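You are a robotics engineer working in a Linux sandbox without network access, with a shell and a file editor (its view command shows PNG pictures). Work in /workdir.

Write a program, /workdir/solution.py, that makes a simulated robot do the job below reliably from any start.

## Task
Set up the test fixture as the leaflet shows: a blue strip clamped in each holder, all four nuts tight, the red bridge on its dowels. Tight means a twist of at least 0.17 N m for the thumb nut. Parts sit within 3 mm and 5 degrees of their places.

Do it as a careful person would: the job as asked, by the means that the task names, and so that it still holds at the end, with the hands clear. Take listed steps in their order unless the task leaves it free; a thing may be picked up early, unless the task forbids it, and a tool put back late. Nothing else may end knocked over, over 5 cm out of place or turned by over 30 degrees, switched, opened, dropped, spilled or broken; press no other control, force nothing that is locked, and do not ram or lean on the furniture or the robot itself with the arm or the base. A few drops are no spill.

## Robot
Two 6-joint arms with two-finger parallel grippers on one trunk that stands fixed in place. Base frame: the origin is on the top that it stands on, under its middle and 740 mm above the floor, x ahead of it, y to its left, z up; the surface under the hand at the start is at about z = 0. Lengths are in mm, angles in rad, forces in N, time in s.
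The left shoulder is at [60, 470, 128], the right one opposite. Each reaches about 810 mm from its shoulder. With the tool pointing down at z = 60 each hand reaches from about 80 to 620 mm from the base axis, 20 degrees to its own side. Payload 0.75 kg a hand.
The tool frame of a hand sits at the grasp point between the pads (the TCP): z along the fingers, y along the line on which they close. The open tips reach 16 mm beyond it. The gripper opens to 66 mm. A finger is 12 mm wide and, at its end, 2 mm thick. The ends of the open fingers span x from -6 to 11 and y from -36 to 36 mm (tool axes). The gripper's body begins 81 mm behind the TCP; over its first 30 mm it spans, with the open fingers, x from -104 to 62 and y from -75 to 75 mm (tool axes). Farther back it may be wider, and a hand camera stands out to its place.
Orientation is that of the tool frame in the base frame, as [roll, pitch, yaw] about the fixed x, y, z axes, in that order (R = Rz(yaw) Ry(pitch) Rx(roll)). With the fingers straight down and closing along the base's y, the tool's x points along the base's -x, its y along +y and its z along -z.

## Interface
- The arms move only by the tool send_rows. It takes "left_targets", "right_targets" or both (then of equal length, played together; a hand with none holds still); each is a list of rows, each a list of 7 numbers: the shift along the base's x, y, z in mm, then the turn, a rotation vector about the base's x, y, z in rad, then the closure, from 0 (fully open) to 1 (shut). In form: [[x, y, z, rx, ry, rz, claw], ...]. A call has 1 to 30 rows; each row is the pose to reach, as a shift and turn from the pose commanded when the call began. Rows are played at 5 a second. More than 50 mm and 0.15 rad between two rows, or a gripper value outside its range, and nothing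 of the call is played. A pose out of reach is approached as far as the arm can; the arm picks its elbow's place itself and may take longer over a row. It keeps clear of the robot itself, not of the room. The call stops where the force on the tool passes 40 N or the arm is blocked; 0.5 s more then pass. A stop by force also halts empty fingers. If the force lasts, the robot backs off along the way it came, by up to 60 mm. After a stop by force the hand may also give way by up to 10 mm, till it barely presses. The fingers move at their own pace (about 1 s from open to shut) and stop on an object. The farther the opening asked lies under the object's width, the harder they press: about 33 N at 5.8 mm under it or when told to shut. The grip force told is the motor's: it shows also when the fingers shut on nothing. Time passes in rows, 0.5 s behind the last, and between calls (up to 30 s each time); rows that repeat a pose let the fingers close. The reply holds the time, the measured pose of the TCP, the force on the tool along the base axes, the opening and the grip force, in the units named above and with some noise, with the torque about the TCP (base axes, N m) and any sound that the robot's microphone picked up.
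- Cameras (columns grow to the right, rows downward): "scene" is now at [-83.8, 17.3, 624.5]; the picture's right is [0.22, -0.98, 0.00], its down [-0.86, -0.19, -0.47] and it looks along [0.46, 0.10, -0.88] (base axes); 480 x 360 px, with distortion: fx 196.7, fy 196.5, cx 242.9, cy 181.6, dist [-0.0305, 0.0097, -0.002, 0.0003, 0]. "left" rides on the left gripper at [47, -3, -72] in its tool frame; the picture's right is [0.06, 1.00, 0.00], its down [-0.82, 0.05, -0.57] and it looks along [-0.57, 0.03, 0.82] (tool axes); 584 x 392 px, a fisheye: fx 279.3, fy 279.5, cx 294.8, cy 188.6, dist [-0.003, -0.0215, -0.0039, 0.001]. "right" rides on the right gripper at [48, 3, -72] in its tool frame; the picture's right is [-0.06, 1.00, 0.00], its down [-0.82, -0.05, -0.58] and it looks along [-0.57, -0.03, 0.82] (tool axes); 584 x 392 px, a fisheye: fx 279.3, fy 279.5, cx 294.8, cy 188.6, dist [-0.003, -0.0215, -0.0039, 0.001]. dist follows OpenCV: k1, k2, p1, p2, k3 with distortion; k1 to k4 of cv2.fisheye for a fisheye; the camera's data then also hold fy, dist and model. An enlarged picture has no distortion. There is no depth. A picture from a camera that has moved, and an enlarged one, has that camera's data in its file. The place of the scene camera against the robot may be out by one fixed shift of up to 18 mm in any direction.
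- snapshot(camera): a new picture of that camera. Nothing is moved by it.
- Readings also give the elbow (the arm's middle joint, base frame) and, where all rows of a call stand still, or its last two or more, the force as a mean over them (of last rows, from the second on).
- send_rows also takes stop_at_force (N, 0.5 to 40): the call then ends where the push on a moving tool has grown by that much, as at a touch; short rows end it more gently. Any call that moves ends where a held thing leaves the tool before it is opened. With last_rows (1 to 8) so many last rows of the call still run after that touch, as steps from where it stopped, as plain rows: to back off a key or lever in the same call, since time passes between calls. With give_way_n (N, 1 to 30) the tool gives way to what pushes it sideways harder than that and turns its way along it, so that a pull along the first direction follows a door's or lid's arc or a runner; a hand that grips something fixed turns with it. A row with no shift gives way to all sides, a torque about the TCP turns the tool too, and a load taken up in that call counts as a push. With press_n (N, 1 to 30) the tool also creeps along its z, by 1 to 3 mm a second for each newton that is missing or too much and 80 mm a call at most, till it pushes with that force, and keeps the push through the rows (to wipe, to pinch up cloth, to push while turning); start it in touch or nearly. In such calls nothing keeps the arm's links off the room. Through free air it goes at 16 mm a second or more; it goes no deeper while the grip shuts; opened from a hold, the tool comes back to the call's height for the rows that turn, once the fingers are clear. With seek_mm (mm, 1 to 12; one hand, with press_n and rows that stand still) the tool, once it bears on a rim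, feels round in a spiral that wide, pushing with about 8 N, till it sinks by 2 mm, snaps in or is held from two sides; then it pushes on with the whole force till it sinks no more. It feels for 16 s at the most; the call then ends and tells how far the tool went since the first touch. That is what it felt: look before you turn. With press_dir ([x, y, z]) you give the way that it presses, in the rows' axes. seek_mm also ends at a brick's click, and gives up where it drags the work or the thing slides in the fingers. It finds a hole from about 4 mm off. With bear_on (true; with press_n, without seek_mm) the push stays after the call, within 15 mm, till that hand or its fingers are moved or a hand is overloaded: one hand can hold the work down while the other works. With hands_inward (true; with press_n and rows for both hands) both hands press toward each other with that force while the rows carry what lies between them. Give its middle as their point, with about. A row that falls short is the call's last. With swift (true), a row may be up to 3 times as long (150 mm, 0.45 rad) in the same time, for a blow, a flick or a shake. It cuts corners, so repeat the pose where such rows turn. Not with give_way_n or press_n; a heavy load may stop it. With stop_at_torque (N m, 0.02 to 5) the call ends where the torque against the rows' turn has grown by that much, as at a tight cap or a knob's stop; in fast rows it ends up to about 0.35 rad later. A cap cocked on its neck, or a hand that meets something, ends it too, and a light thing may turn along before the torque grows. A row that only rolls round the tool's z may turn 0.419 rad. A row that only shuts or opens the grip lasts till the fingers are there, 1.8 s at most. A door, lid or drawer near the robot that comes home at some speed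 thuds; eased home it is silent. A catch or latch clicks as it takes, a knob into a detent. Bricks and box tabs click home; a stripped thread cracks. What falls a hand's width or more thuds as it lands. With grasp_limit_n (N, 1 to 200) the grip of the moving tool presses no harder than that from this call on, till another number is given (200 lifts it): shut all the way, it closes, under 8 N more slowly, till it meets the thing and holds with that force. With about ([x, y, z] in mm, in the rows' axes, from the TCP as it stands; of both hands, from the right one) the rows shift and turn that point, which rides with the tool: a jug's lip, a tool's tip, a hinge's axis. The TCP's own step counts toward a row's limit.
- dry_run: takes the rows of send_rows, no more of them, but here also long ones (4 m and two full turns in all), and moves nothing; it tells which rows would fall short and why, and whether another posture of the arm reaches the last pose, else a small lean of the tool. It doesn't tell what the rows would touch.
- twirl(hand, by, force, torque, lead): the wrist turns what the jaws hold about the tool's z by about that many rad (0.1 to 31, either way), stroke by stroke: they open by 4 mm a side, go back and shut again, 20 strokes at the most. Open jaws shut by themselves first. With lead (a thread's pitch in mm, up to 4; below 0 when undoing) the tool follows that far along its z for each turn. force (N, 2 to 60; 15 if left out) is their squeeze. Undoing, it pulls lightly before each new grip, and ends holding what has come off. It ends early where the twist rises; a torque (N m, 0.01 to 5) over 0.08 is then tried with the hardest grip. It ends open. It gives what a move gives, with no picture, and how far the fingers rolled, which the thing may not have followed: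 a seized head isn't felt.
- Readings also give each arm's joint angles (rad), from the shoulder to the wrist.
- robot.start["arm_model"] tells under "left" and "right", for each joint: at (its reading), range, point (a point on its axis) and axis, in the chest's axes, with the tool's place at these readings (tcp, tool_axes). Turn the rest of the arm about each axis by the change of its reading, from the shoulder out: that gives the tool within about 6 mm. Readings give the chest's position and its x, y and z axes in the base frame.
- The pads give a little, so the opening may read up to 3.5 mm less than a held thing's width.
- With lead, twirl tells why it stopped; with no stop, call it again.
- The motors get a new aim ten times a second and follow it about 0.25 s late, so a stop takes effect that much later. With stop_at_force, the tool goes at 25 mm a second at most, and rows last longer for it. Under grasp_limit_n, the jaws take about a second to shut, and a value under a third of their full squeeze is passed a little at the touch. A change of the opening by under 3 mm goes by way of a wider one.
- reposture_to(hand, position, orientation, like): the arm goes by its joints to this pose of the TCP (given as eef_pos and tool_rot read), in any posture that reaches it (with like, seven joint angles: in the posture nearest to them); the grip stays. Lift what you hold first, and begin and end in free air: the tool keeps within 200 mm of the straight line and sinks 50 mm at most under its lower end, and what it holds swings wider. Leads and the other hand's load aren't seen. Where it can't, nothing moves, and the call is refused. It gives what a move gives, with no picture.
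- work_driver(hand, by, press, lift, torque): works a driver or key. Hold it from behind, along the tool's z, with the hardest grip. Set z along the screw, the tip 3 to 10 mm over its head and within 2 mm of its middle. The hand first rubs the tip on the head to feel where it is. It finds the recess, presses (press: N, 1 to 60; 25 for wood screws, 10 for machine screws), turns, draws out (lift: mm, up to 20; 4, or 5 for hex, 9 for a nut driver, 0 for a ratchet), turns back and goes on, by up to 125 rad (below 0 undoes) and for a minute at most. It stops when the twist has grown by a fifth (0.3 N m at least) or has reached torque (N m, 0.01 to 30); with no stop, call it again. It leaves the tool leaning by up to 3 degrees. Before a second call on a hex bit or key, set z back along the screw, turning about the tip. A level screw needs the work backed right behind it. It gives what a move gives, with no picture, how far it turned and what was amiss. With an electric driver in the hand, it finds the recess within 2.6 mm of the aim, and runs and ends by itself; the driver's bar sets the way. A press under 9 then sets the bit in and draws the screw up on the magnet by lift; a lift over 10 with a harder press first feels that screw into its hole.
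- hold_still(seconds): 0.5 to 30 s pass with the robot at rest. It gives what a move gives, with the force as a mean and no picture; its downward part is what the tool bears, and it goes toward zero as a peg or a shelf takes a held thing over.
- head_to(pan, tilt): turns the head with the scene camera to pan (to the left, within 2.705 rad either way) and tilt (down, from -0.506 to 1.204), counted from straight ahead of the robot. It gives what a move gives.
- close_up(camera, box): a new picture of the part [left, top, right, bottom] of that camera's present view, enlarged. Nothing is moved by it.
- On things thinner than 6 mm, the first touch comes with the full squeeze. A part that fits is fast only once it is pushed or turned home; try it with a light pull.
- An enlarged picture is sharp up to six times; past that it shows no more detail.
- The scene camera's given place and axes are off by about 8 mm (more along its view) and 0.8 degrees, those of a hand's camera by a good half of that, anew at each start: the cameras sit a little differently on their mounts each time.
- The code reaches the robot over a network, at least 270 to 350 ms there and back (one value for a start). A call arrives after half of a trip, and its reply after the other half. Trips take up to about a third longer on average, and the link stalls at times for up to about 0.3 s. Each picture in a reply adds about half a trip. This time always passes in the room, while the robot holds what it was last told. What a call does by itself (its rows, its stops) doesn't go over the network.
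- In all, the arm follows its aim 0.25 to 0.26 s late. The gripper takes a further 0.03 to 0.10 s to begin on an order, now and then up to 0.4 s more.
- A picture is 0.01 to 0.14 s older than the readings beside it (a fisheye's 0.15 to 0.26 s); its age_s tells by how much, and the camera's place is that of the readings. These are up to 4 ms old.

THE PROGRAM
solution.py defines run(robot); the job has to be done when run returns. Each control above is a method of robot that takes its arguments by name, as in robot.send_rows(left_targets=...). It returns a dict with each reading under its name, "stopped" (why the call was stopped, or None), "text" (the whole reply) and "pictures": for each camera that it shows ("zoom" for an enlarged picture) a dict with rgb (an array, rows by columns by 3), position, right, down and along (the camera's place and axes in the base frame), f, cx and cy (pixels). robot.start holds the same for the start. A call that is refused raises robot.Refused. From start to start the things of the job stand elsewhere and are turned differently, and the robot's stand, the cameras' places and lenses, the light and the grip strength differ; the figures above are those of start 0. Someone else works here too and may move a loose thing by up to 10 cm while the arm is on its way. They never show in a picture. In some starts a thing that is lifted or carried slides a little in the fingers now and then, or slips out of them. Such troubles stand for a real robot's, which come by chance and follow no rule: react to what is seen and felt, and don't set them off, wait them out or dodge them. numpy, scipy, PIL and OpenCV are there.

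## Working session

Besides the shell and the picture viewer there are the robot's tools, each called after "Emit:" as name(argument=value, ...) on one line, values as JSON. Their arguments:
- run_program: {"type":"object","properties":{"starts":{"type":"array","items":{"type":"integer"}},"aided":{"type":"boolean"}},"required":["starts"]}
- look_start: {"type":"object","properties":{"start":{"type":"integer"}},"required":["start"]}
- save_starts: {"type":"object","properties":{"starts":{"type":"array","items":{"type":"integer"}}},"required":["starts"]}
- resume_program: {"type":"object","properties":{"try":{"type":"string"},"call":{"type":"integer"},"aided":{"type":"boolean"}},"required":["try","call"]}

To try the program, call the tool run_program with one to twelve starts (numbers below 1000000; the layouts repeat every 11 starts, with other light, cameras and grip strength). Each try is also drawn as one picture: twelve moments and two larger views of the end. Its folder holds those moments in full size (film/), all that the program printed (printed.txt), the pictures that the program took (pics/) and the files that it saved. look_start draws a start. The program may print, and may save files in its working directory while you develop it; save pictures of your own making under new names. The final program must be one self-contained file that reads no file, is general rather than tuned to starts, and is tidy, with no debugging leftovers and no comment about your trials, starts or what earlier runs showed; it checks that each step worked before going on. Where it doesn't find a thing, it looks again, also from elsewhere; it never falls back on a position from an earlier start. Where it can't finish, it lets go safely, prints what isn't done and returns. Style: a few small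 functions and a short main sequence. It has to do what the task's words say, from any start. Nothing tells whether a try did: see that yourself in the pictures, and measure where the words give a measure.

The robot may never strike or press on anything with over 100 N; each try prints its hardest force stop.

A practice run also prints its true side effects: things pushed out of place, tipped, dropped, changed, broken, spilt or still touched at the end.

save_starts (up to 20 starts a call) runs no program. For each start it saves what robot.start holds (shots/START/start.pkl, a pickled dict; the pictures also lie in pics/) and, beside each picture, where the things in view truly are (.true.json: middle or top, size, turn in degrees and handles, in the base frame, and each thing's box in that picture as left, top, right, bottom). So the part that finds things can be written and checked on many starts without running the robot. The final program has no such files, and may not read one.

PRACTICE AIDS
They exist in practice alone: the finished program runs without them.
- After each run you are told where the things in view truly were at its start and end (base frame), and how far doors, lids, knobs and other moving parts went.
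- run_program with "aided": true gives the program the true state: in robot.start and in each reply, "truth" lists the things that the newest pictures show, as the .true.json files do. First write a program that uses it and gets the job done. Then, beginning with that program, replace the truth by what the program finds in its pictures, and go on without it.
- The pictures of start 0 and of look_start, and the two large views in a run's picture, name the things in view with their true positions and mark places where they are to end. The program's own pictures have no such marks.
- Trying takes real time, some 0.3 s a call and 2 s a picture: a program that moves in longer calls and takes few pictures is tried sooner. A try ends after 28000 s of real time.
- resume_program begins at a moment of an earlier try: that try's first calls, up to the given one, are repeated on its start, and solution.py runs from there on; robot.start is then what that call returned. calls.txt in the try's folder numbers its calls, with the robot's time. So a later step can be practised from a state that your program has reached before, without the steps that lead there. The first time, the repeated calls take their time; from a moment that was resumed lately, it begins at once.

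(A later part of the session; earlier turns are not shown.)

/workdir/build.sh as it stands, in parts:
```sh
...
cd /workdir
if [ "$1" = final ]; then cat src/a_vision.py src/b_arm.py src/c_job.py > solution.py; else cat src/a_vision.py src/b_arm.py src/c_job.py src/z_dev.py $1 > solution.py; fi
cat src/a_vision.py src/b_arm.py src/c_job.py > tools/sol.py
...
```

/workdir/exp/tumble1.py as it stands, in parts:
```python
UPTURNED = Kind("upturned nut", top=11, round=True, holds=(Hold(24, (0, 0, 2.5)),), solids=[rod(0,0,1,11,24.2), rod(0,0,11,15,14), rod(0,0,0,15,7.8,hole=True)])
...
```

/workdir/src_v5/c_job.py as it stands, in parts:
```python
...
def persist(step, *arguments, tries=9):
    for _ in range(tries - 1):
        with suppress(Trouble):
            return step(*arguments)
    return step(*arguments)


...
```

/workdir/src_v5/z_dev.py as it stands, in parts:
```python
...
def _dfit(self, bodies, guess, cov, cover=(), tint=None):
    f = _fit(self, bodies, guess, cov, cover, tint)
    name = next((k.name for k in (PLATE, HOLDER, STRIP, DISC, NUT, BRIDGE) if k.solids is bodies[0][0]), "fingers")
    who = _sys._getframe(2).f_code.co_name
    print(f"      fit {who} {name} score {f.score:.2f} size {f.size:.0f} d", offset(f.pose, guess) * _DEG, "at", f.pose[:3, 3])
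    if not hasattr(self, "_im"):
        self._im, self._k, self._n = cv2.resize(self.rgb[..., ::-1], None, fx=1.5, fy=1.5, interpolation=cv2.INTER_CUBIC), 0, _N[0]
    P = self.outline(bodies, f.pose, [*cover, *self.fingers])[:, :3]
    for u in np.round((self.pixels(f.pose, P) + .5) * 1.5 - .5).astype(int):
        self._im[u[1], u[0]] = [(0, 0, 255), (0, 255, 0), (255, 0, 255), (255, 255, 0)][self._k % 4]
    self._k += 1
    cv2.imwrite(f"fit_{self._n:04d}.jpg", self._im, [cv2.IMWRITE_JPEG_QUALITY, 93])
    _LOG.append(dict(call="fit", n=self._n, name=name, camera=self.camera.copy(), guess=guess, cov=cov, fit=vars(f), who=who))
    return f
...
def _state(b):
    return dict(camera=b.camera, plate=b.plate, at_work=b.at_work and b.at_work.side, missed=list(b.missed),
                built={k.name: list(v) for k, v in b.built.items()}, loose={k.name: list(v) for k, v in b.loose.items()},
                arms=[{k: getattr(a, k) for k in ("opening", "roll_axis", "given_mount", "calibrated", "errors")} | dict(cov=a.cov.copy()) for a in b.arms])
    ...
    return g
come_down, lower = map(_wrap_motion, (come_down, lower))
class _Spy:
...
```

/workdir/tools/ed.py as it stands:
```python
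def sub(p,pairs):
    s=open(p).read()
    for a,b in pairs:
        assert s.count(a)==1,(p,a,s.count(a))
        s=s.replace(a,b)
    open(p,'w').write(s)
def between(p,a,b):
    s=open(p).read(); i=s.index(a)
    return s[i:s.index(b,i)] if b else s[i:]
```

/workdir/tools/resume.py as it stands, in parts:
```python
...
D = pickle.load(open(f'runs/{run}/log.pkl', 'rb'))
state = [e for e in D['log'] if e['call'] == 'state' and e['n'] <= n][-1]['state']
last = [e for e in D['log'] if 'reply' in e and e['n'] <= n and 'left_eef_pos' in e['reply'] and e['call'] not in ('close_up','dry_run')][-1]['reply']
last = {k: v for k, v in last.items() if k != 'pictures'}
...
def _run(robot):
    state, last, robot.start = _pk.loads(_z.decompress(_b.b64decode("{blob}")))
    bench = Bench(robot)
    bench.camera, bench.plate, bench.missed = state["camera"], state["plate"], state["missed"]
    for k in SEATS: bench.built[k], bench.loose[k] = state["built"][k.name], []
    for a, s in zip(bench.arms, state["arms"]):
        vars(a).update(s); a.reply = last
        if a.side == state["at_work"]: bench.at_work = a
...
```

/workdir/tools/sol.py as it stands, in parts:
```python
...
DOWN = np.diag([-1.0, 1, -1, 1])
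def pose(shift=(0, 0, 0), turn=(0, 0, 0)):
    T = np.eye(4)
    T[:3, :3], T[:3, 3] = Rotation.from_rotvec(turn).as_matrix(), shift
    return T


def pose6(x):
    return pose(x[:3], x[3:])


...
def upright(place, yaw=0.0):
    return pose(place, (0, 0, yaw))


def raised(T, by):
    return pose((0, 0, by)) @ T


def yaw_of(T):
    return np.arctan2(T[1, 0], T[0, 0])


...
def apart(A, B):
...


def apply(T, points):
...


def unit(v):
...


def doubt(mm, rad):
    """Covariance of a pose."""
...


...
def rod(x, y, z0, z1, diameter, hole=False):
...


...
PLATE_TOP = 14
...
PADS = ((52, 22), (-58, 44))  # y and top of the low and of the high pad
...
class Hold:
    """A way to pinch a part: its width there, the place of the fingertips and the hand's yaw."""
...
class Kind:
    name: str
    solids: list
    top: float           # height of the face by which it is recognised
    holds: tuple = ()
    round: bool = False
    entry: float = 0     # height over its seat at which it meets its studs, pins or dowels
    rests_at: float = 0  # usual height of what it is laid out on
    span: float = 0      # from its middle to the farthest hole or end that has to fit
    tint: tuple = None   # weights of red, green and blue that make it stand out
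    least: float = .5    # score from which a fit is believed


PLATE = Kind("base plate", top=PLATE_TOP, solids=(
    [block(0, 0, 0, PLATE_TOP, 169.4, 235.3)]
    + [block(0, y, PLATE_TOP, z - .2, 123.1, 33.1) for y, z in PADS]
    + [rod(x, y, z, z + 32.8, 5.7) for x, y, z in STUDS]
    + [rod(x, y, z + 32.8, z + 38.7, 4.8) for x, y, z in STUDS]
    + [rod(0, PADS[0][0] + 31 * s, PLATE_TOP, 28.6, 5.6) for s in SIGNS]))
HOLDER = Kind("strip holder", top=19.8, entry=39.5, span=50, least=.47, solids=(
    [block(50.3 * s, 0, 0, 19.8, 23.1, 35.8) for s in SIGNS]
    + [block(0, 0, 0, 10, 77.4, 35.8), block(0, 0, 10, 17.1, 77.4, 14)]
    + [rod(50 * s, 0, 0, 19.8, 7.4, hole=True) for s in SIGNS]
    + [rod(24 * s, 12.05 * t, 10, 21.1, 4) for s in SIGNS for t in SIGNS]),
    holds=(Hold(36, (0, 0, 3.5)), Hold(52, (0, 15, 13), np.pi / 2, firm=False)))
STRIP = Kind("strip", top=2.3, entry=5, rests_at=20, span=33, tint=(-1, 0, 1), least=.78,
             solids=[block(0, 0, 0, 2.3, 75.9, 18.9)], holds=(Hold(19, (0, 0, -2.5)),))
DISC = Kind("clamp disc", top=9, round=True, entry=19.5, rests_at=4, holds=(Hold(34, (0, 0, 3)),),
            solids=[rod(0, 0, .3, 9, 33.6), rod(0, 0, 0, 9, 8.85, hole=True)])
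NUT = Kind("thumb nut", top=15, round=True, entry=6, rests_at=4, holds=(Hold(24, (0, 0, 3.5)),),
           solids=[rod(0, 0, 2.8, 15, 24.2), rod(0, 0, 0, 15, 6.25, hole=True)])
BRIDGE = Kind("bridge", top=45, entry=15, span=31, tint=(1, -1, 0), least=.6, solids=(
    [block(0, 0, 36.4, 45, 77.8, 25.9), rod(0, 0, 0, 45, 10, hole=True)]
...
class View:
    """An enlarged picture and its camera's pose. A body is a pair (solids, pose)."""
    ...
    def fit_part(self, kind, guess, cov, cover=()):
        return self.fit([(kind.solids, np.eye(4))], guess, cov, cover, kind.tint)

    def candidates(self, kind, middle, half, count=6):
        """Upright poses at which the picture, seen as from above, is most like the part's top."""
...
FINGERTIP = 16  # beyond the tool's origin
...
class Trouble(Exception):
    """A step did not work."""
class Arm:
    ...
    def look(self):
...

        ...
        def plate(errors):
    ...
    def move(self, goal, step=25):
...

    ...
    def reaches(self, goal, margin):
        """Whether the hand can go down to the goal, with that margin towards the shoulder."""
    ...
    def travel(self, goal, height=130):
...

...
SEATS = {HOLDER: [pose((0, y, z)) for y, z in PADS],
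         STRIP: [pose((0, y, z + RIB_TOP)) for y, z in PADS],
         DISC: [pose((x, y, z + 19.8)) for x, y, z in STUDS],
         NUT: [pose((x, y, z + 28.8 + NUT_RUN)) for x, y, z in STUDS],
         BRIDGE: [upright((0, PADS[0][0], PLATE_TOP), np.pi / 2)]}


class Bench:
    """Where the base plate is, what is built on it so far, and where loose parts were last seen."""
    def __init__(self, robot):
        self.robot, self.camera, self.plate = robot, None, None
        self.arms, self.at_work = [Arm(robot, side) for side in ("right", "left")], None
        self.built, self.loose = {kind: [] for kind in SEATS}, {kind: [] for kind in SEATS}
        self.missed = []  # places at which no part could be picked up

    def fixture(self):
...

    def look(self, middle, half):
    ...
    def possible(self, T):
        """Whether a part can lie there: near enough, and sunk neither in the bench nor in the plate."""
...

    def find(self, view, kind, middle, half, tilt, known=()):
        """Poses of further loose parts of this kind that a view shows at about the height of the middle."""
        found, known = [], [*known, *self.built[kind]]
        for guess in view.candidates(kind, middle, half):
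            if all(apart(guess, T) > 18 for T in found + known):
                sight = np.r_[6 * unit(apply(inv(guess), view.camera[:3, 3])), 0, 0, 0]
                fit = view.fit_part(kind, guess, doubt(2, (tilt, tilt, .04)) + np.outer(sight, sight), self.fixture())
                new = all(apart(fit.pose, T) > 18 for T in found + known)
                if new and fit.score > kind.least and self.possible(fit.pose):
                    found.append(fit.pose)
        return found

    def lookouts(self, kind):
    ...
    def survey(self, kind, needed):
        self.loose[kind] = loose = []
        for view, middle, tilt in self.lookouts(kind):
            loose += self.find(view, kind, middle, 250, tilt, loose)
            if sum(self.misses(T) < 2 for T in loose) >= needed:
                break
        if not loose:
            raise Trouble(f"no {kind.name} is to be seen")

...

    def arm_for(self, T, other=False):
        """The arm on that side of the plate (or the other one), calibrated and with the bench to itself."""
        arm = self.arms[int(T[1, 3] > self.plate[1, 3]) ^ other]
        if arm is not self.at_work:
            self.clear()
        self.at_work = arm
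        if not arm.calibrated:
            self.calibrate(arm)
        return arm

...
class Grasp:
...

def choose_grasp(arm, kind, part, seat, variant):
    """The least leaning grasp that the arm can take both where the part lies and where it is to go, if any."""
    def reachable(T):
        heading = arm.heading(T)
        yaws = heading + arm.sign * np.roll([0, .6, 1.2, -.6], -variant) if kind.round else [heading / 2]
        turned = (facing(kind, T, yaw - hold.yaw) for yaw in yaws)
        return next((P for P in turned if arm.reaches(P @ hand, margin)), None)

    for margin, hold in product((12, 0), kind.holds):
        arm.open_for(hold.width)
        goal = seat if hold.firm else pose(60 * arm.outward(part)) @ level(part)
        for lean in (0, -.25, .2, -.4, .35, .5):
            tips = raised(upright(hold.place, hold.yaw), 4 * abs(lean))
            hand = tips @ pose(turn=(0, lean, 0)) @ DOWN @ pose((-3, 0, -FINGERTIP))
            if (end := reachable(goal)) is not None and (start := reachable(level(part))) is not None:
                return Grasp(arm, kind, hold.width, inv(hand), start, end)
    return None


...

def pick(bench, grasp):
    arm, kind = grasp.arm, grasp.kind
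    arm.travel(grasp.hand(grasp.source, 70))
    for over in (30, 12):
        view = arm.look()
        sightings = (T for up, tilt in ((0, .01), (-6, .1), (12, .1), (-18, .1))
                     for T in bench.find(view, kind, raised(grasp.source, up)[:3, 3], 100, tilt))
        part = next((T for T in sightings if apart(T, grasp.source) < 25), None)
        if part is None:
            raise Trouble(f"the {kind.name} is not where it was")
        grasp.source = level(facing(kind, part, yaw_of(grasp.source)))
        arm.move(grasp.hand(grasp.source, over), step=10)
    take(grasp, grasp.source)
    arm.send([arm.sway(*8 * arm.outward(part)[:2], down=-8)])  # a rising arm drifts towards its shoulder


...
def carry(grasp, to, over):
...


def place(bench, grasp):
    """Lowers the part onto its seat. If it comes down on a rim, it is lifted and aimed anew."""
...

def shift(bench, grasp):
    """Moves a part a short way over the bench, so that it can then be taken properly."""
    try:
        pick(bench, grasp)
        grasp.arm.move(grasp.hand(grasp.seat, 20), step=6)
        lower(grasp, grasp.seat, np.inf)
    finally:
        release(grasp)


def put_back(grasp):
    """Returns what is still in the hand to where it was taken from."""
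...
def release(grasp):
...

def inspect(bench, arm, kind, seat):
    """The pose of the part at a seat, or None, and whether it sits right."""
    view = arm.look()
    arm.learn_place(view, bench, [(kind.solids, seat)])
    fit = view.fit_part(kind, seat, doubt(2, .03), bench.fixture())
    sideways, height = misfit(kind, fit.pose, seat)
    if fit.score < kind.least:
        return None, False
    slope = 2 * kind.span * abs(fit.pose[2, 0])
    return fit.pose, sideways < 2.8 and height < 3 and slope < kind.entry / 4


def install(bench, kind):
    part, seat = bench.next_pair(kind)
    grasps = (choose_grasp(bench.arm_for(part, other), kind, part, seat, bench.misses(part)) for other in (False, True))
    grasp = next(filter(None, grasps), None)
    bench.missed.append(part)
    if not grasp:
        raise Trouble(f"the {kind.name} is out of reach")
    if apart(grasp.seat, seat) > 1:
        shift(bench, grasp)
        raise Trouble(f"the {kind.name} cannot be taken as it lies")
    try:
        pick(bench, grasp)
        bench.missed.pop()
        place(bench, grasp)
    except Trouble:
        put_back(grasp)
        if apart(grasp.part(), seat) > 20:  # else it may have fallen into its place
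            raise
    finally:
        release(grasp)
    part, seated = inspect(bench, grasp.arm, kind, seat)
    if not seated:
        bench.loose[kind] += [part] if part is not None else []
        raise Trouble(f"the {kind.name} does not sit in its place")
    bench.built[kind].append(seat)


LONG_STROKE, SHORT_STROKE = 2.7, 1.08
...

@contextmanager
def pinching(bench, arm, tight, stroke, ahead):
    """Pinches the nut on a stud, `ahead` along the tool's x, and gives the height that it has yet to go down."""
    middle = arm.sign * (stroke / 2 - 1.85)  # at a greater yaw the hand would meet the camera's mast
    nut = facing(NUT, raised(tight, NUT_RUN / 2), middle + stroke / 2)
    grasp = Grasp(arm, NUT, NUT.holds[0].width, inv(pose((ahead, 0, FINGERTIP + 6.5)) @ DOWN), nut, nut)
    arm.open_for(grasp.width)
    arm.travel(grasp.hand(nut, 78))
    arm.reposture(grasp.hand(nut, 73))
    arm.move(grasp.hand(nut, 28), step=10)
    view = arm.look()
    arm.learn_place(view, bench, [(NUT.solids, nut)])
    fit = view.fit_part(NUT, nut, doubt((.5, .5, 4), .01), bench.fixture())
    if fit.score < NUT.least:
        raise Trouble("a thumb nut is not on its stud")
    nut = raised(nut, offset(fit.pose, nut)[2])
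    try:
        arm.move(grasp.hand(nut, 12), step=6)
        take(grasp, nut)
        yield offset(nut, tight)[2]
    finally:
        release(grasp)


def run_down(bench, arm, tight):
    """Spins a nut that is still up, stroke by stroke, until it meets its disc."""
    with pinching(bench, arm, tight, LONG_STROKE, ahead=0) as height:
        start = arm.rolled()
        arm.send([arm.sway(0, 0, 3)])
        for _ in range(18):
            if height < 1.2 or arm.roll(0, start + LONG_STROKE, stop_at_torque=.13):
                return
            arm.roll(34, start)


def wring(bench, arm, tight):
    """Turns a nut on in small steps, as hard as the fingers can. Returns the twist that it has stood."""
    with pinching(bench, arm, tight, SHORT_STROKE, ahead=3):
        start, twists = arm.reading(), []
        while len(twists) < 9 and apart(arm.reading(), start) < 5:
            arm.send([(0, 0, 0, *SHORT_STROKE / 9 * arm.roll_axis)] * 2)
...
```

View /workdir/tmp/n2.png

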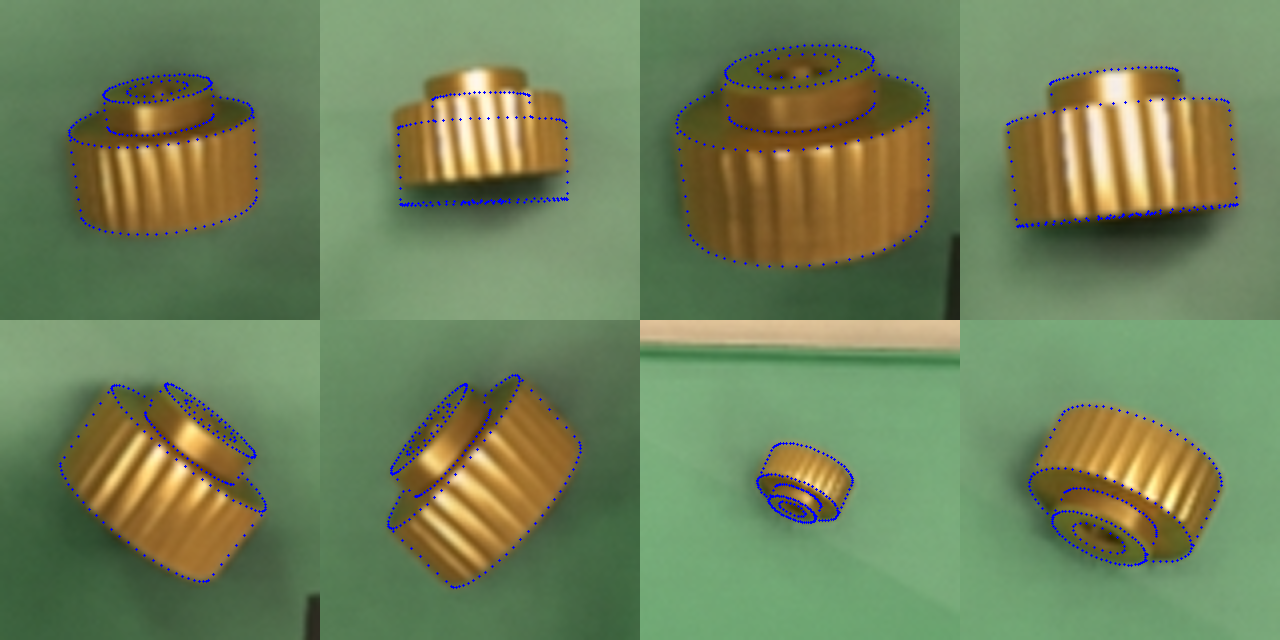

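```bash
cd /workdir && cat tools/ed.py && PYTHONPATH=tools python3 - <<'E'
from ed import sub
sub('src/a_vision.py',[
('''    least: float = .5    # score from which a fit is believed
''','''    least: float = .5    # score from which a fit is believed
    lie: tuple = (0,) * 6  # shift and turn of the solids
'''),
('''BRIDGE = Kind("bridge"''','''UPTURNED = Kind("upturned nut", top=15, round=True, least=.55, holds=(Hold(24, (0, 0, 2.5)),),
                solids=[rod(0, 0, .5, 11, 24.2), rod(0, 0, 11, 15, 13.9), rod(0, 0, 0, 15, 7.8, hole=True)])
LYING = Kind("lying nut", top=24, least=.55, holds=(Hold(24, (0, 0, 7)),),
             solids=UPTURNED.solids, lie=(5.5, 0, 12, 0, -np.pi / 2, 0))
BRIDGE = Kind("bridge"'''),
('''self.fit([(kind.solids, np.eye(4))], guess''','''self.fit([(kind.solids, pose6(kind.lie))], guess'''),
])
sub('src/c_job.py',[
('''         BRIDGE: [upright((0, PADS[0][0], PLATE_TOP), np.pi / 2)]}
''','''         BRIDGE: [upright((0, PADS[0][0], PLATE_TOP), np.pi / 2)]}
# How a nut may come to lie after a fall: the kind, its yaw and the doubt about its turn.
FALLEN_NUT = [(NUT, 0, .1), (UPTURNED, 0, .1)] + [(LYING, k * np.pi / 4, (.01, .01, .25)) for k in range(8)]
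'''),
('''    def find(self, view, kind, middle, half, tilt, known=()):
        """Poses of further loose parts of this kind that a view shows at about the height of the middle."""
        found, known = [], [*known, *self.built[kind]]
        for guess in view.candidates(kind, middle, half):
            if all(apart(guess, T) > 18 for T in found + known):
                sight = np.r_[6 * unit(apply(inv(guess), view.camera[:3, 3])), 0, 0, 0]
                fit = view.fit_part(kind, guess, doubt(2, (tilt, tilt, .04)) + np.outer(sight, sight), self.fixture())
                new = all(apart(fit.pose, T) > 18 for T in found + known)
                if new and fit.score > kind.least and self.possible(fit.pose):
                    found.append(fit.pose)
        return found
''','''    def identify(self, view, kind, guess, tilt):
        """The fit near a guess that explains the most edges, and its kind: a nut may have toppled."""
        fits = []
        for lie, yaw, turn in [(kind, 0, (tilt, tilt, .04))] + (FALLEN_NUT if kind is NUT else []):
            T = guess @ upright((0, 0, 0), yaw)
            depth = np.r_[6 * unit(apply(inv(T), view.camera[:3, 3])), 0, 0, 0]
            fits.append((view.fit_part(lie, T, doubt(2, turn) + np.outer(depth, depth), self.fixture()), lie))
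            if fits[0][0].score < .3:
                break
        return max(fits, key=lambda pair: (pair[0].score - .5) * pair[0].size)

    def find(self, view, kind, middle, half, tilt, known=()):
        """Poses and lies of further loose parts of this kind that a view shows at about the height of the middle."""
        known = [*known, *self.built[kind]]
        for guess in view.candidates(kind, middle, half):
            if all(apart(guess, T) > 18 for T in known):
                fit, lie = self.identify(view, kind, guess, tilt)
                if all(apart(fit.pose, T) > 18 for T in known) and fit.score > lie.least and self.possible(fit.pose):
                    known.append(fit.pose)
                    yield fit.pose, lie
'''),
('''            loose += self.find(view, kind, middle, 250, tilt, loose)
''','''            loose += [T for T, _ in self.find(view, kind, middle, 250, tilt, loose)]
'''),
('''        self.missed = []  # places at which no part could be picked up
''','''        self.missed, self.vacated = [], []  # places at which no part could be picked up, and those left free
'''),
('''def choose_grasp(arm, kind, part, seat, variant):''','''def leaning(hold, lean):
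    """The tool's pose in the frame of the part."""
    tips = raised(upright(hold.place, hold.yaw), 4 * abs(lean))
    return tips @ pose(turn=(0, lean, 0)) @ DOWN @ pose((-3, 0, -FINGERTIP))


def choose_grasp(arm, kind, part, seat, variant=0):'''),
('''            tips = raised(upright(hold.place, hold.yaw), 4 * abs(lean))
            hand = tips @ pose(turn=(0, lean, 0)) @ DOWN @ pose((-3, 0, -FINGERTIP))
''','''            hand = leaning(hold, lean)
'''),
('''def pick(bench, grasp):
    arm, kind = grasp.arm, grasp.kind
    arm.travel(grasp.hand(grasp.source, 70))
    for over in (30, 12):
        view = arm.look()
        sightings = (T for up, tilt in ((0, .01), (-6, .1), (12, .1), (-18, .1))
                     for T in bench.find(view, kind, raised(grasp.source, up)[:3, 3], 100, tilt))
        part = next((T for T in sightings if apart(T, grasp.source) < 25), None)
        if part is None:
            raise Trouble(f"the {kind.name} is not where it was")
''','''class Toppled(Trouble):
    """A part does not lie in the way for which the grasp was chosen."""


def sight(bench, arm, kind, near):
    """The pose and the lie of the part under the hand."""
    view, kind = arm.look(), kind if kind in SEATS else NUT
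    for up, tilt in ((0, .01), (-6, .1), (12, .1), (-18, .1)):
        for part, lie in bench.find(view, kind, raised(near, up)[:3, 3], 50 + kind.span, tilt):
            if apart(part, near) < 25:
                return part, lie
    raise Trouble(f"the {kind.name} is not where it was")


def pick(bench, grasp):
    arm, kind = grasp.arm, grasp.kind
    arm.travel(grasp.hand(grasp.source, 70))
    for over in (30, 12):
        part, lie = sight(bench, arm, kind, grasp.source)
        if lie is not kind:
            raise Toppled("a thumb nut has toppled")
'''),
('''def shift(bench, grasp):
    """Moves a part a short way over the bench, so that it can then be taken properly."""
    try:
        pick(bench, grasp)
        grasp.arm.move(grasp.hand(grasp.seat, 20), step=6)
        lower(grasp, grasp.seat, np.inf)
    finally:
        release(grasp)


''',''),
('''def inspect(bench, arm, kind, seat):''','''@contextmanager
def holding(bench, grasp):
    try:
        pick(bench, grasp)
        yield
    except Trouble:
        put_back(grasp)
        raise
    finally:
        release(grasp)


def shift(bench, grasp, far=False):
    """Moves a part over the bench, so that it can then be taken properly."""
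    with holding(bench, grasp):
        if far:
            carry(grasp, grasp.seat, 30)
        grasp.arm.move(grasp.hand(grasp.seat, 20), step=6)
        lower(grasp, grasp.seat, np.inf)


FULL_LEANS = (.55, -.65)  # beyond these the hand's body would meet what lies on the bench
SWEEP = (150, 75)         # half the length and width over which it passes between them


def free_spot(bench, arm):
    """The vacated place, and the yaw, at which the hand has the most room to lean both ways."""
    bodies = bench.fixture() + [(BRIDGE.solids, T) for T in bench.loose[BRIDGE]]
    points = np.vstack([apply(T, solid.samples[:, :3]) for solids, T in bodies for solid in solids])

    def room(spot):
        return (abs(apply(inv(spot), points[points[:, 2] > 25])[:, :2]) - SWEEP).max(1).min()

    spots = [upright(T[:3, 3], yaw) for T in bench.vacated for yaw in np.arange(-3, 3.1, .4)]
    for spot in sorted(spots, key=room, reverse=True):
        if room(spot) > 0 and all(arm.reaches(spot @ leaning(*LYING.holds, lean), 12) for lean in (*FULL_LEANS, 0)):
            return spot
    raise Trouble("there is no room to turn a thumb nut over")


def stand_up(bench, arm, near):
    """Rights a nut by quarter turns: it is taken with the hand leaning one way and set down leaning the other."""
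    nut, lie = sight(bench, arm, NUT, near)
    bench.survey(BRIDGE, 1)
    spot = free_spot(bench, bench.employ(arm))
    grasp = choose_grasp(arm, lie, nut, spot)
    if not grasp:
        raise Trouble(f"the {lie.name} is out of reach")
    shift(bench, grasp, far=True)
    for _ in range(5):
        arm.move(raised(spot @ DOWN, 75))
        nut, lie = sight(bench, arm, NUT, spot)
        if lie is NUT:
            return
        first, last = FULL_LEANS if lie is UPTURNED or nut[:3, 0] @ spot[:3, 0] > 0 else FULL_LEANS[::-1]
        held = inv(leaning(*lie.holds, first))
        shift(bench, Grasp(arm, lie, grasp.width, held, spot, spot @ leaning(*LYING.holds, last) @ held))


def inspect(bench, arm, kind, seat):'''),
('''    try:
        pick(bench, grasp)
        bench.missed.pop()
        place(bench, grasp)
    except Trouble:
        put_back(grasp)
        if apart(grasp.part(), seat) > 20:  # else it may have fallen into its place
            raise
    finally:
        release(grasp)
''','''    try:
        with holding(bench, grasp):
            bench.missed.pop()
            place(bench, grasp)
    except Toppled:
        stand_up(bench, grasp.arm, grasp.source)
        raise
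    except Trouble:
        if apart(grasp.part(), seat) > 20:  # else it may have fallen into its place
            raise
'''),
('''    bench.built[kind].append(seat)
''','''    bench.built[kind].append(seat)
    bench.vacated += [grasp.source] if kind is not STRIP else []
'''),
('''    def arm_for(self, T, other=False):
        """The arm on that side of the plate (or the other one), calibrated and with the bench to itself."""
        arm = self.arms[int(T[1, 3] > self.plate[1, 3]) ^ other]
        if arm''','''    def arm_for(self, T, other=False):
        """The arm on that side of the plate, or the other one."""
        return self.employ(self.arms[int(T[1, 3] > self.plate[1, 3]) ^ other])

    def employ(self, arm):
        """That arm, calibrated and with the bench to itself."""
        if arm'''),
])
sub('src/z_dev.py',[
('for k in (PLATE, HOLDER, STRIP, DISC, NUT, BRIDGE) if k.solids is bodies[0][0]), "fingers")','for k in (PLATE, HOLDER, STRIP, DISC, NUT, UPTURNED, LYING, BRIDGE) if k.solids is bodies[0][0] and (k is not UPTURNED or bodies[0][1][2, 3] == 0)), "fingers")'),
('missed=list(b.missed),','missed=list(b.missed), vacated=list(b.vacated),'),
('''come_down, lower = map''','''_ident = Bench.identify
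def _di(self, *a):
    f, lie = _ident(self, *a)
    print(f"    ident {lie.name} score {f.score:.2f} at", f.pose[:3, 3], round(57.3 * yaw_of(f.pose)))
    return f, lie
Bench.identify = _di
come_down, lower = map'''),
])
sub('tools/resume.py',[
('''    for k in SEATS:''','''    bench.vacated = state["vacated"]
    for k in SEATS:'''),
('''last = [e''','''if 'vacated' not in state:
    S=[e['state'] for e in D['log'] if e['call']=='state' and e['n']<=n]; V=[]
    for s in S:
        for T in s['loose']['strip holder']+s['loose']['clamp disc']:
            if all(abs(T-U)[:2,3].max()>20 for U in V): V.append(T)
    state['vacated']=V; print([T[:3,3].round() for T in V])
last = [e'''),
])
E
./build.sh; cat > exp/flip6.py <<'E'
import os; os.environ['OMP_NUM_THREADS']='1'; os.environ['OPENBLAS_NUM_THREADS']='1'
import sys,pickle,time; sys.path.insert(0,'tools')
from sol import *
import sol
cv2.setNumThreads(1)
np.set_printoptions(precision=2,suppress=True,linewidth=200)
from multiprocessing import Pool
S=pickle.load(open('tmp/nutset.pkl','rb'))
def target(s):
    if s['cam']=='scene': return False
    p=apply(inv(s['camera']),s['pose'][:3,3]); u=p[:2]/p[2]*s['pic']['f']+(s['pic']['cx'],s['pic']['cy'])
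    return abs(u[0]-295)<70 and 200<u[1]<450 and p[2]<220
S=[s for s in S if target(s)]
def f(i):
    s=S[i]; v=View(s['pic']); v.camera=s['camera']; F=[]
    for lie,yaw,turn in [(NUT,0,(.01,.01,.04))]+FALLEN_NUT:
        T=s['guess']@upright((0,0,0),yaw); depth=np.r_[6*unit(apply(inv(T),v.camera[:3,3])),0,0,0]
        x=v.fit_part(lie,T,doubt(2,turn)+np.outer(depth,depth)); F.append((x.score,x.size,*x.pose[:3,3]))
    return s['run'],s['n'],np.array(F)
with Pool() as p: R=p.map(f,range(len(S)))
pickle.dump(R,open('tmp/flip6.pkl','wb'))
E
time python3 exp/flip6.py
```

```text
def sub(p,pairs):
    s=open(p).read()
    for a,b in pairs:
        assert s.count(a)==1,(p,a,s.count(a))
        s=s.replace(a,b)
    open(p,'w').write(s)
def between(p,a,b):
    s=open(p).read(); i=s.index(a)
    return s[i:s.index(b,i)] if b else s[i:]
real	7m56.197s
user	14m49.782s
sys	0m43.763s
```

```bash
cd /workdir && python3 - <<'E'
import pickle,numpy as np
np.set_printoptions(precision=2,suppress=True,linewidth=200)
R=pickle.load(open('tmp/flip6.pkl','rb')); print(len(R))
for base in (.5,.55,.6):
    rows=[]
    for run,n,F in R:
        m=(F[:,0]-base)*F[:,1]
        rows.append((m[:2].max()-m[2:].max(),run,n,F[0,0],F[1,0],F[2,0],F[3:,0].max(),m.argmax()))
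    rows.sort()
    print(base)
    for r in rows[:22]: print(round(r[0]),r[1],r[2],np.array(r[3:7]),r[7])
d=np.array([F[1,2:]-F[0,2:] for _,_,F in R if (F[1,0]-.5)*F[1,1]>(F[0,0]-.5)*F[0,1]])
print(len(d),np.percentile(abs(d),[50,90,99,100],axis=0))
E
```

```text
515
0.5
-44 014_start31 872 [0.74 0.77 0.79 0.49] 2
-44 014_start30 626 [0.74 0.75 0.8  0.44] 2
-43 014_start30 628 [0.64 0.64 0.71 0.4 ] 2
-43 014_start31 528 [0.74 0.79 0.8  0.46] 2
-42 019_start31 639 [0.72 0.84 0.84 0.4 ] 2
-42 014_start30 727 [0.79 0.8  0.83 0.41] 2
-41 014_start31 669 [0.74 0.78 0.8  0.47] 2
-40 014_start31 598 [0.74 0.79 0.79 0.47] 2
-39 014_start30 729 [0.68 0.68 0.73 0.43] 2
-38 014_start31 1044 [0.75 0.8  0.8  0.47] 2
-37 014_start31 982 [0.75 0.8  0.79 0.5 ] 2
-37 014_start31 930 [0.75 0.79 0.79 0.48] 2
-35 014_start31 600 [0.74 0.74 0.76 0.59] 2
-35 014_start31 530 [0.73 0.74 0.76 0.56] 2
-32 014_start31 671 [0.72 0.72 0.74 0.59] 2
-29 014_start31 1046 [0.72 0.72 0.74 0.59] 2
-27 014_start31 874 [0.73 0.73 0.73 0.56] 2
-27 014_start31 984 [0.72 0.73 0.73 0.55] 2
-25 014_start31 932 [0.72 0.72 0.72 0.54] 2
-4 019_start31 641 [0.59 0.77 0.7  0.43] 2
26 015_start26 494 [0.82 0.82 0.68 0.5 ] 1
27 016_start49 556 [0.8  0.81 0.67 0.49] 1
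0.55
-38 014_start30 626 [0.74 0.75 0.8  0.44] 2
-38 014_start31 872 [0.74 0.77 0.79 0.49] 2
-38 014_start30 628 [0.64 0.64 0.71 0.4 ] 2
-37 014_start30 727 [0.79 0.8  0.83 0.41] 2
-36 014_start31 528 [0.74 0.79 0.8  0.46] 2
-36 019_start31 639 [0.72 0.84 0.84 0.4 ] 2
-35 014_start31 669 [0.74 0.78 0.8  0.47] 2
-33 014_start30 729 [0.68 0.68 0.73 0.43] 2
-33 014_start31 598 [0.74 0.79 0.79 0.47] 2
-31 014_start31 1044 [0.75 0.8  0.8  0.47] 2
-31 014_start31 930 [0.75 0.79 0.79 0.48] 2
-31 014_start31 982 [0.75 0.8  0.79 0.5 ] 2
-29 014_start31 600 [0.74 0.74 0.76 0.59] 2
-29 014_start31 530 [0.73 0.74 0.76 0.56] 2
-27 014_start31 671 [0.72 0.72 0.74 0.59] 2
-24 014_start31 1046 [0.72 0.72 0.74 0.59] 2
-22 014_start31 874 [0.73 0.73 0.73 0.56] 2
-21 014_start31 984 [0.72 0.73 0.73 0.55] 2
-20 014_start31 932 [0.72 0.72 0.72 0.54] 2
2 019_start31 641 [0.59 0.77 0.7  0.43] 1
29 015_start26 494 [0.82 0.82 0.68 0.5 ] 1
30 016_start49 556 [0.8  0.81 0.67 0.49] 1
0.6
-33 014_start30 626 [0.74 0.75 0.8  0.44] 2
-33 014_start30 628 [0.64 0.64 0.71 0.4 ] 2
-32 014_start30 727 [0.79 0.8  0.83 0.41] 2
-31 014_start31 872 [0.74 0.77 0.79 0.49] 2
-30 019_start31 639 [0.72 0.84 0.84 0.4 ] 2
-30 014_start31 528 [0.74 0.79 0.8  0.46] 2
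-28 014_start30 729 [0.68 0.68 0.73 0.43] 2
-28 014_start31 669 [0.74 0.78 0.8  0.47] 2
-27 014_start31 598 [0.74 0.79 0.79 0.47] 2
-24 014_start31 1044 [0.75 0.8  0.8  0.47] 2
-24 014_start31 930 [0.75 0.79 0.79 0.48] 2
-24 014_start31 982 [0.75 0.8  0.79 0.5 ] 2
-24 014_start31 600 [0.74 0.74 0.76 0.59] 2
-24 014_start31 530 [0.73 0.74 0.76 0.56] 2
-22 014_start31 671 [0.72 0.72 0.74 0.59] 2
-18 014_start31 1046 [0.72 0.72 0.74 0.59] 2
-16 014_start31 874 [0.73 0.73 0.73 0.56] 2
-16 014_start31 984 [0.72 0.73 0.73 0.55] 2
-14 014_start31 932 [0.72 0.72 0.72 0.54] 2
8 019_start31 641 [0.59 0.77 0.7  0.43] 1
33 015_start26 494 [0.82 0.82 0.68 0.5 ] 1
33 016_start49 556 [0.8  0.81 0.67 0.49] 1
450 [[0.12 0.5  0.29]
 [1.96 2.67 2.81]
 [3.34 4.36 6.87]
 [3.96 4.81 7.05]]
```

```bash
cd /workdir && PYTHONPATH=tools python3 - <<'E'
from ed import sub, between
sub('src/c_job.py',[
(between('src/c_job.py','    def identify(','    def find('),'''    def identify(self, view, kind, guess, tilt):
        """The fit near a guess, and how the part lies: a nut counts as toppled if that explains more edges."""
        def trial(lie, yaw, turn):
            T = guess @ upright((0, 0, 0), yaw)
            depth = np.r_[6 * unit(apply(inv(T), view.camera[:3, 3])), 0, 0, 0]
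            return view.fit_part(lie, T, doubt(2, turn) + np.outer(depth, depth), self.fixture()), lie

        usual = trial(kind, 0, (tilt, tilt, .04))
        others = [trial(*way) for way in FALLEN_NUT if kind is NUT and usual[0].score > .3]
        fit, lie = max([usual, *others], key=lambda pair: (pair[0].score - .5) * pair[0].size)
        return usual if lie is kind else (fit, lie)

''')])
sub('src/z_dev.py',[('''    who = _sys._getframe(2).f_code.co_name
''','''    who = _sys._getframe(2).f_code.co_name
    if who == "trial":
        who = "find"
        if name == "lying nut" and f.score < .55: return f
''')])
E
cat > exp/tumble2.py <<'E'
def truth():
    r = robot.snapshot(camera="scene")
    print("TRUTH", [(t["centre"], t["tilt"], t["yaw"]) for t in r.get("truth", []) if t["name"] == "thumb nut"])
for _ in range(4 - len(bench.built[NUT])):
    persist(install, bench, NUT); truth()
E
python3 tools/resume.py 019_start31 630 exp/tumble2.py
```

```text
[array([  2., 311.,  -2.]), array([  66., -235.,    5.]), array([  60., -296.,    4.]), array([  53., -356.,    4.])]
```

Emit:
resume_program(try="019_start31", call=630, aided=true)

```text
start 31: the program ran to its end; ended at 2062 s after 665 calls; force stops 0; side effects: none; picture: runs/022_start31/film.png
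truly, at the start (base frame, mm): strip holder middle [15.0, 227.0, 11.0], turned -105.0 degrees; test strip middle [174.0, 298.0, 21.0], turned -97.0 degrees; clamp disc middle [78.0, -170.0, 9.0], turned -97.0 degrees; clamp disc middle [71.0, -230.0, 9.0], turned -97.0 degrees; strip holder middle [9.0, 316.0, 11.0], turned -93.0 degrees; test strip middle [168.0, 248.0, 21.0], turned -97.0 degrees; clamp disc middle [64.0, -289.0, 9.0], turned -97.0 degrees; clamp disc middle [57.0, -349.0, 9.0], turned -97.0 degrees; shadow bridge middle [167.0, -151.0, 23.0], turned -81.0 degrees; thumb nut middle [13.0, -162.0, 12.0], turned -97.0 degrees; thumb nut middle [6.0, -222.0, 12.0], turned -97.0 degrees; thumb nut middle [-1.0, -282.0, 12.0], turned -97.0 degrees; thumb nut middle [-9.0, -341.0, 12.0], turned -97.0 degrees; strip carton middle [540.0, 560.0, 23.0], turned -83.0 degrees; leaflet middle [430.0, 155.0, 133.0], turned -95.0 degrees; strip rest middle [171.0, 273.0, 10.0], turned -97.0 degrees
truly, at the end (base frame, mm): strip holder middle [130.0, -8.0, 55.0], turned -90.0 degrees; test strip middle [130.0, 103.0, 40.0], turned -90.0 degrees; clamp disc middle [180.0, 103.0, 46.0], turned -107.0 degrees; clamp disc middle [80.0, 103.0, 46.0], turned -97.0 degrees; strip holder middle [130.0, 103.0, 33.0], turned -90.0 degrees; test strip middle [130.0, -8.0, 62.0], turned 90.0 degrees; clamp disc middle [180.0, -9.0, 68.0], turned -112.0 degrees; clamp disc middle [80.0, -9.0, 68.0], turned -107.0 degrees; shadow bridge middle [167.0, -151.0, 23.0], turned -81.0 degrees; thumb nut middle [180.0, 102.0, 64.0], turned -120.0 degrees; thumb nut middle [80.0, 102.0, 64.0], turned -108.0 degrees; thumb nut middle [80.0, -8.0, 86.0], turned 10.0 degrees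; thumb nut middle [180.0, -8.0, 86.0], turned -144.0 degrees; strip rest middle [171.0, 272.0, 10.0], turned -97.0 degrees; clamp tray middle [36.0, -254.0, 5.0], turned -97.0 degrees; leaflet middle [430.0, 155.0, 133.0], turned -95.0 degrees
```

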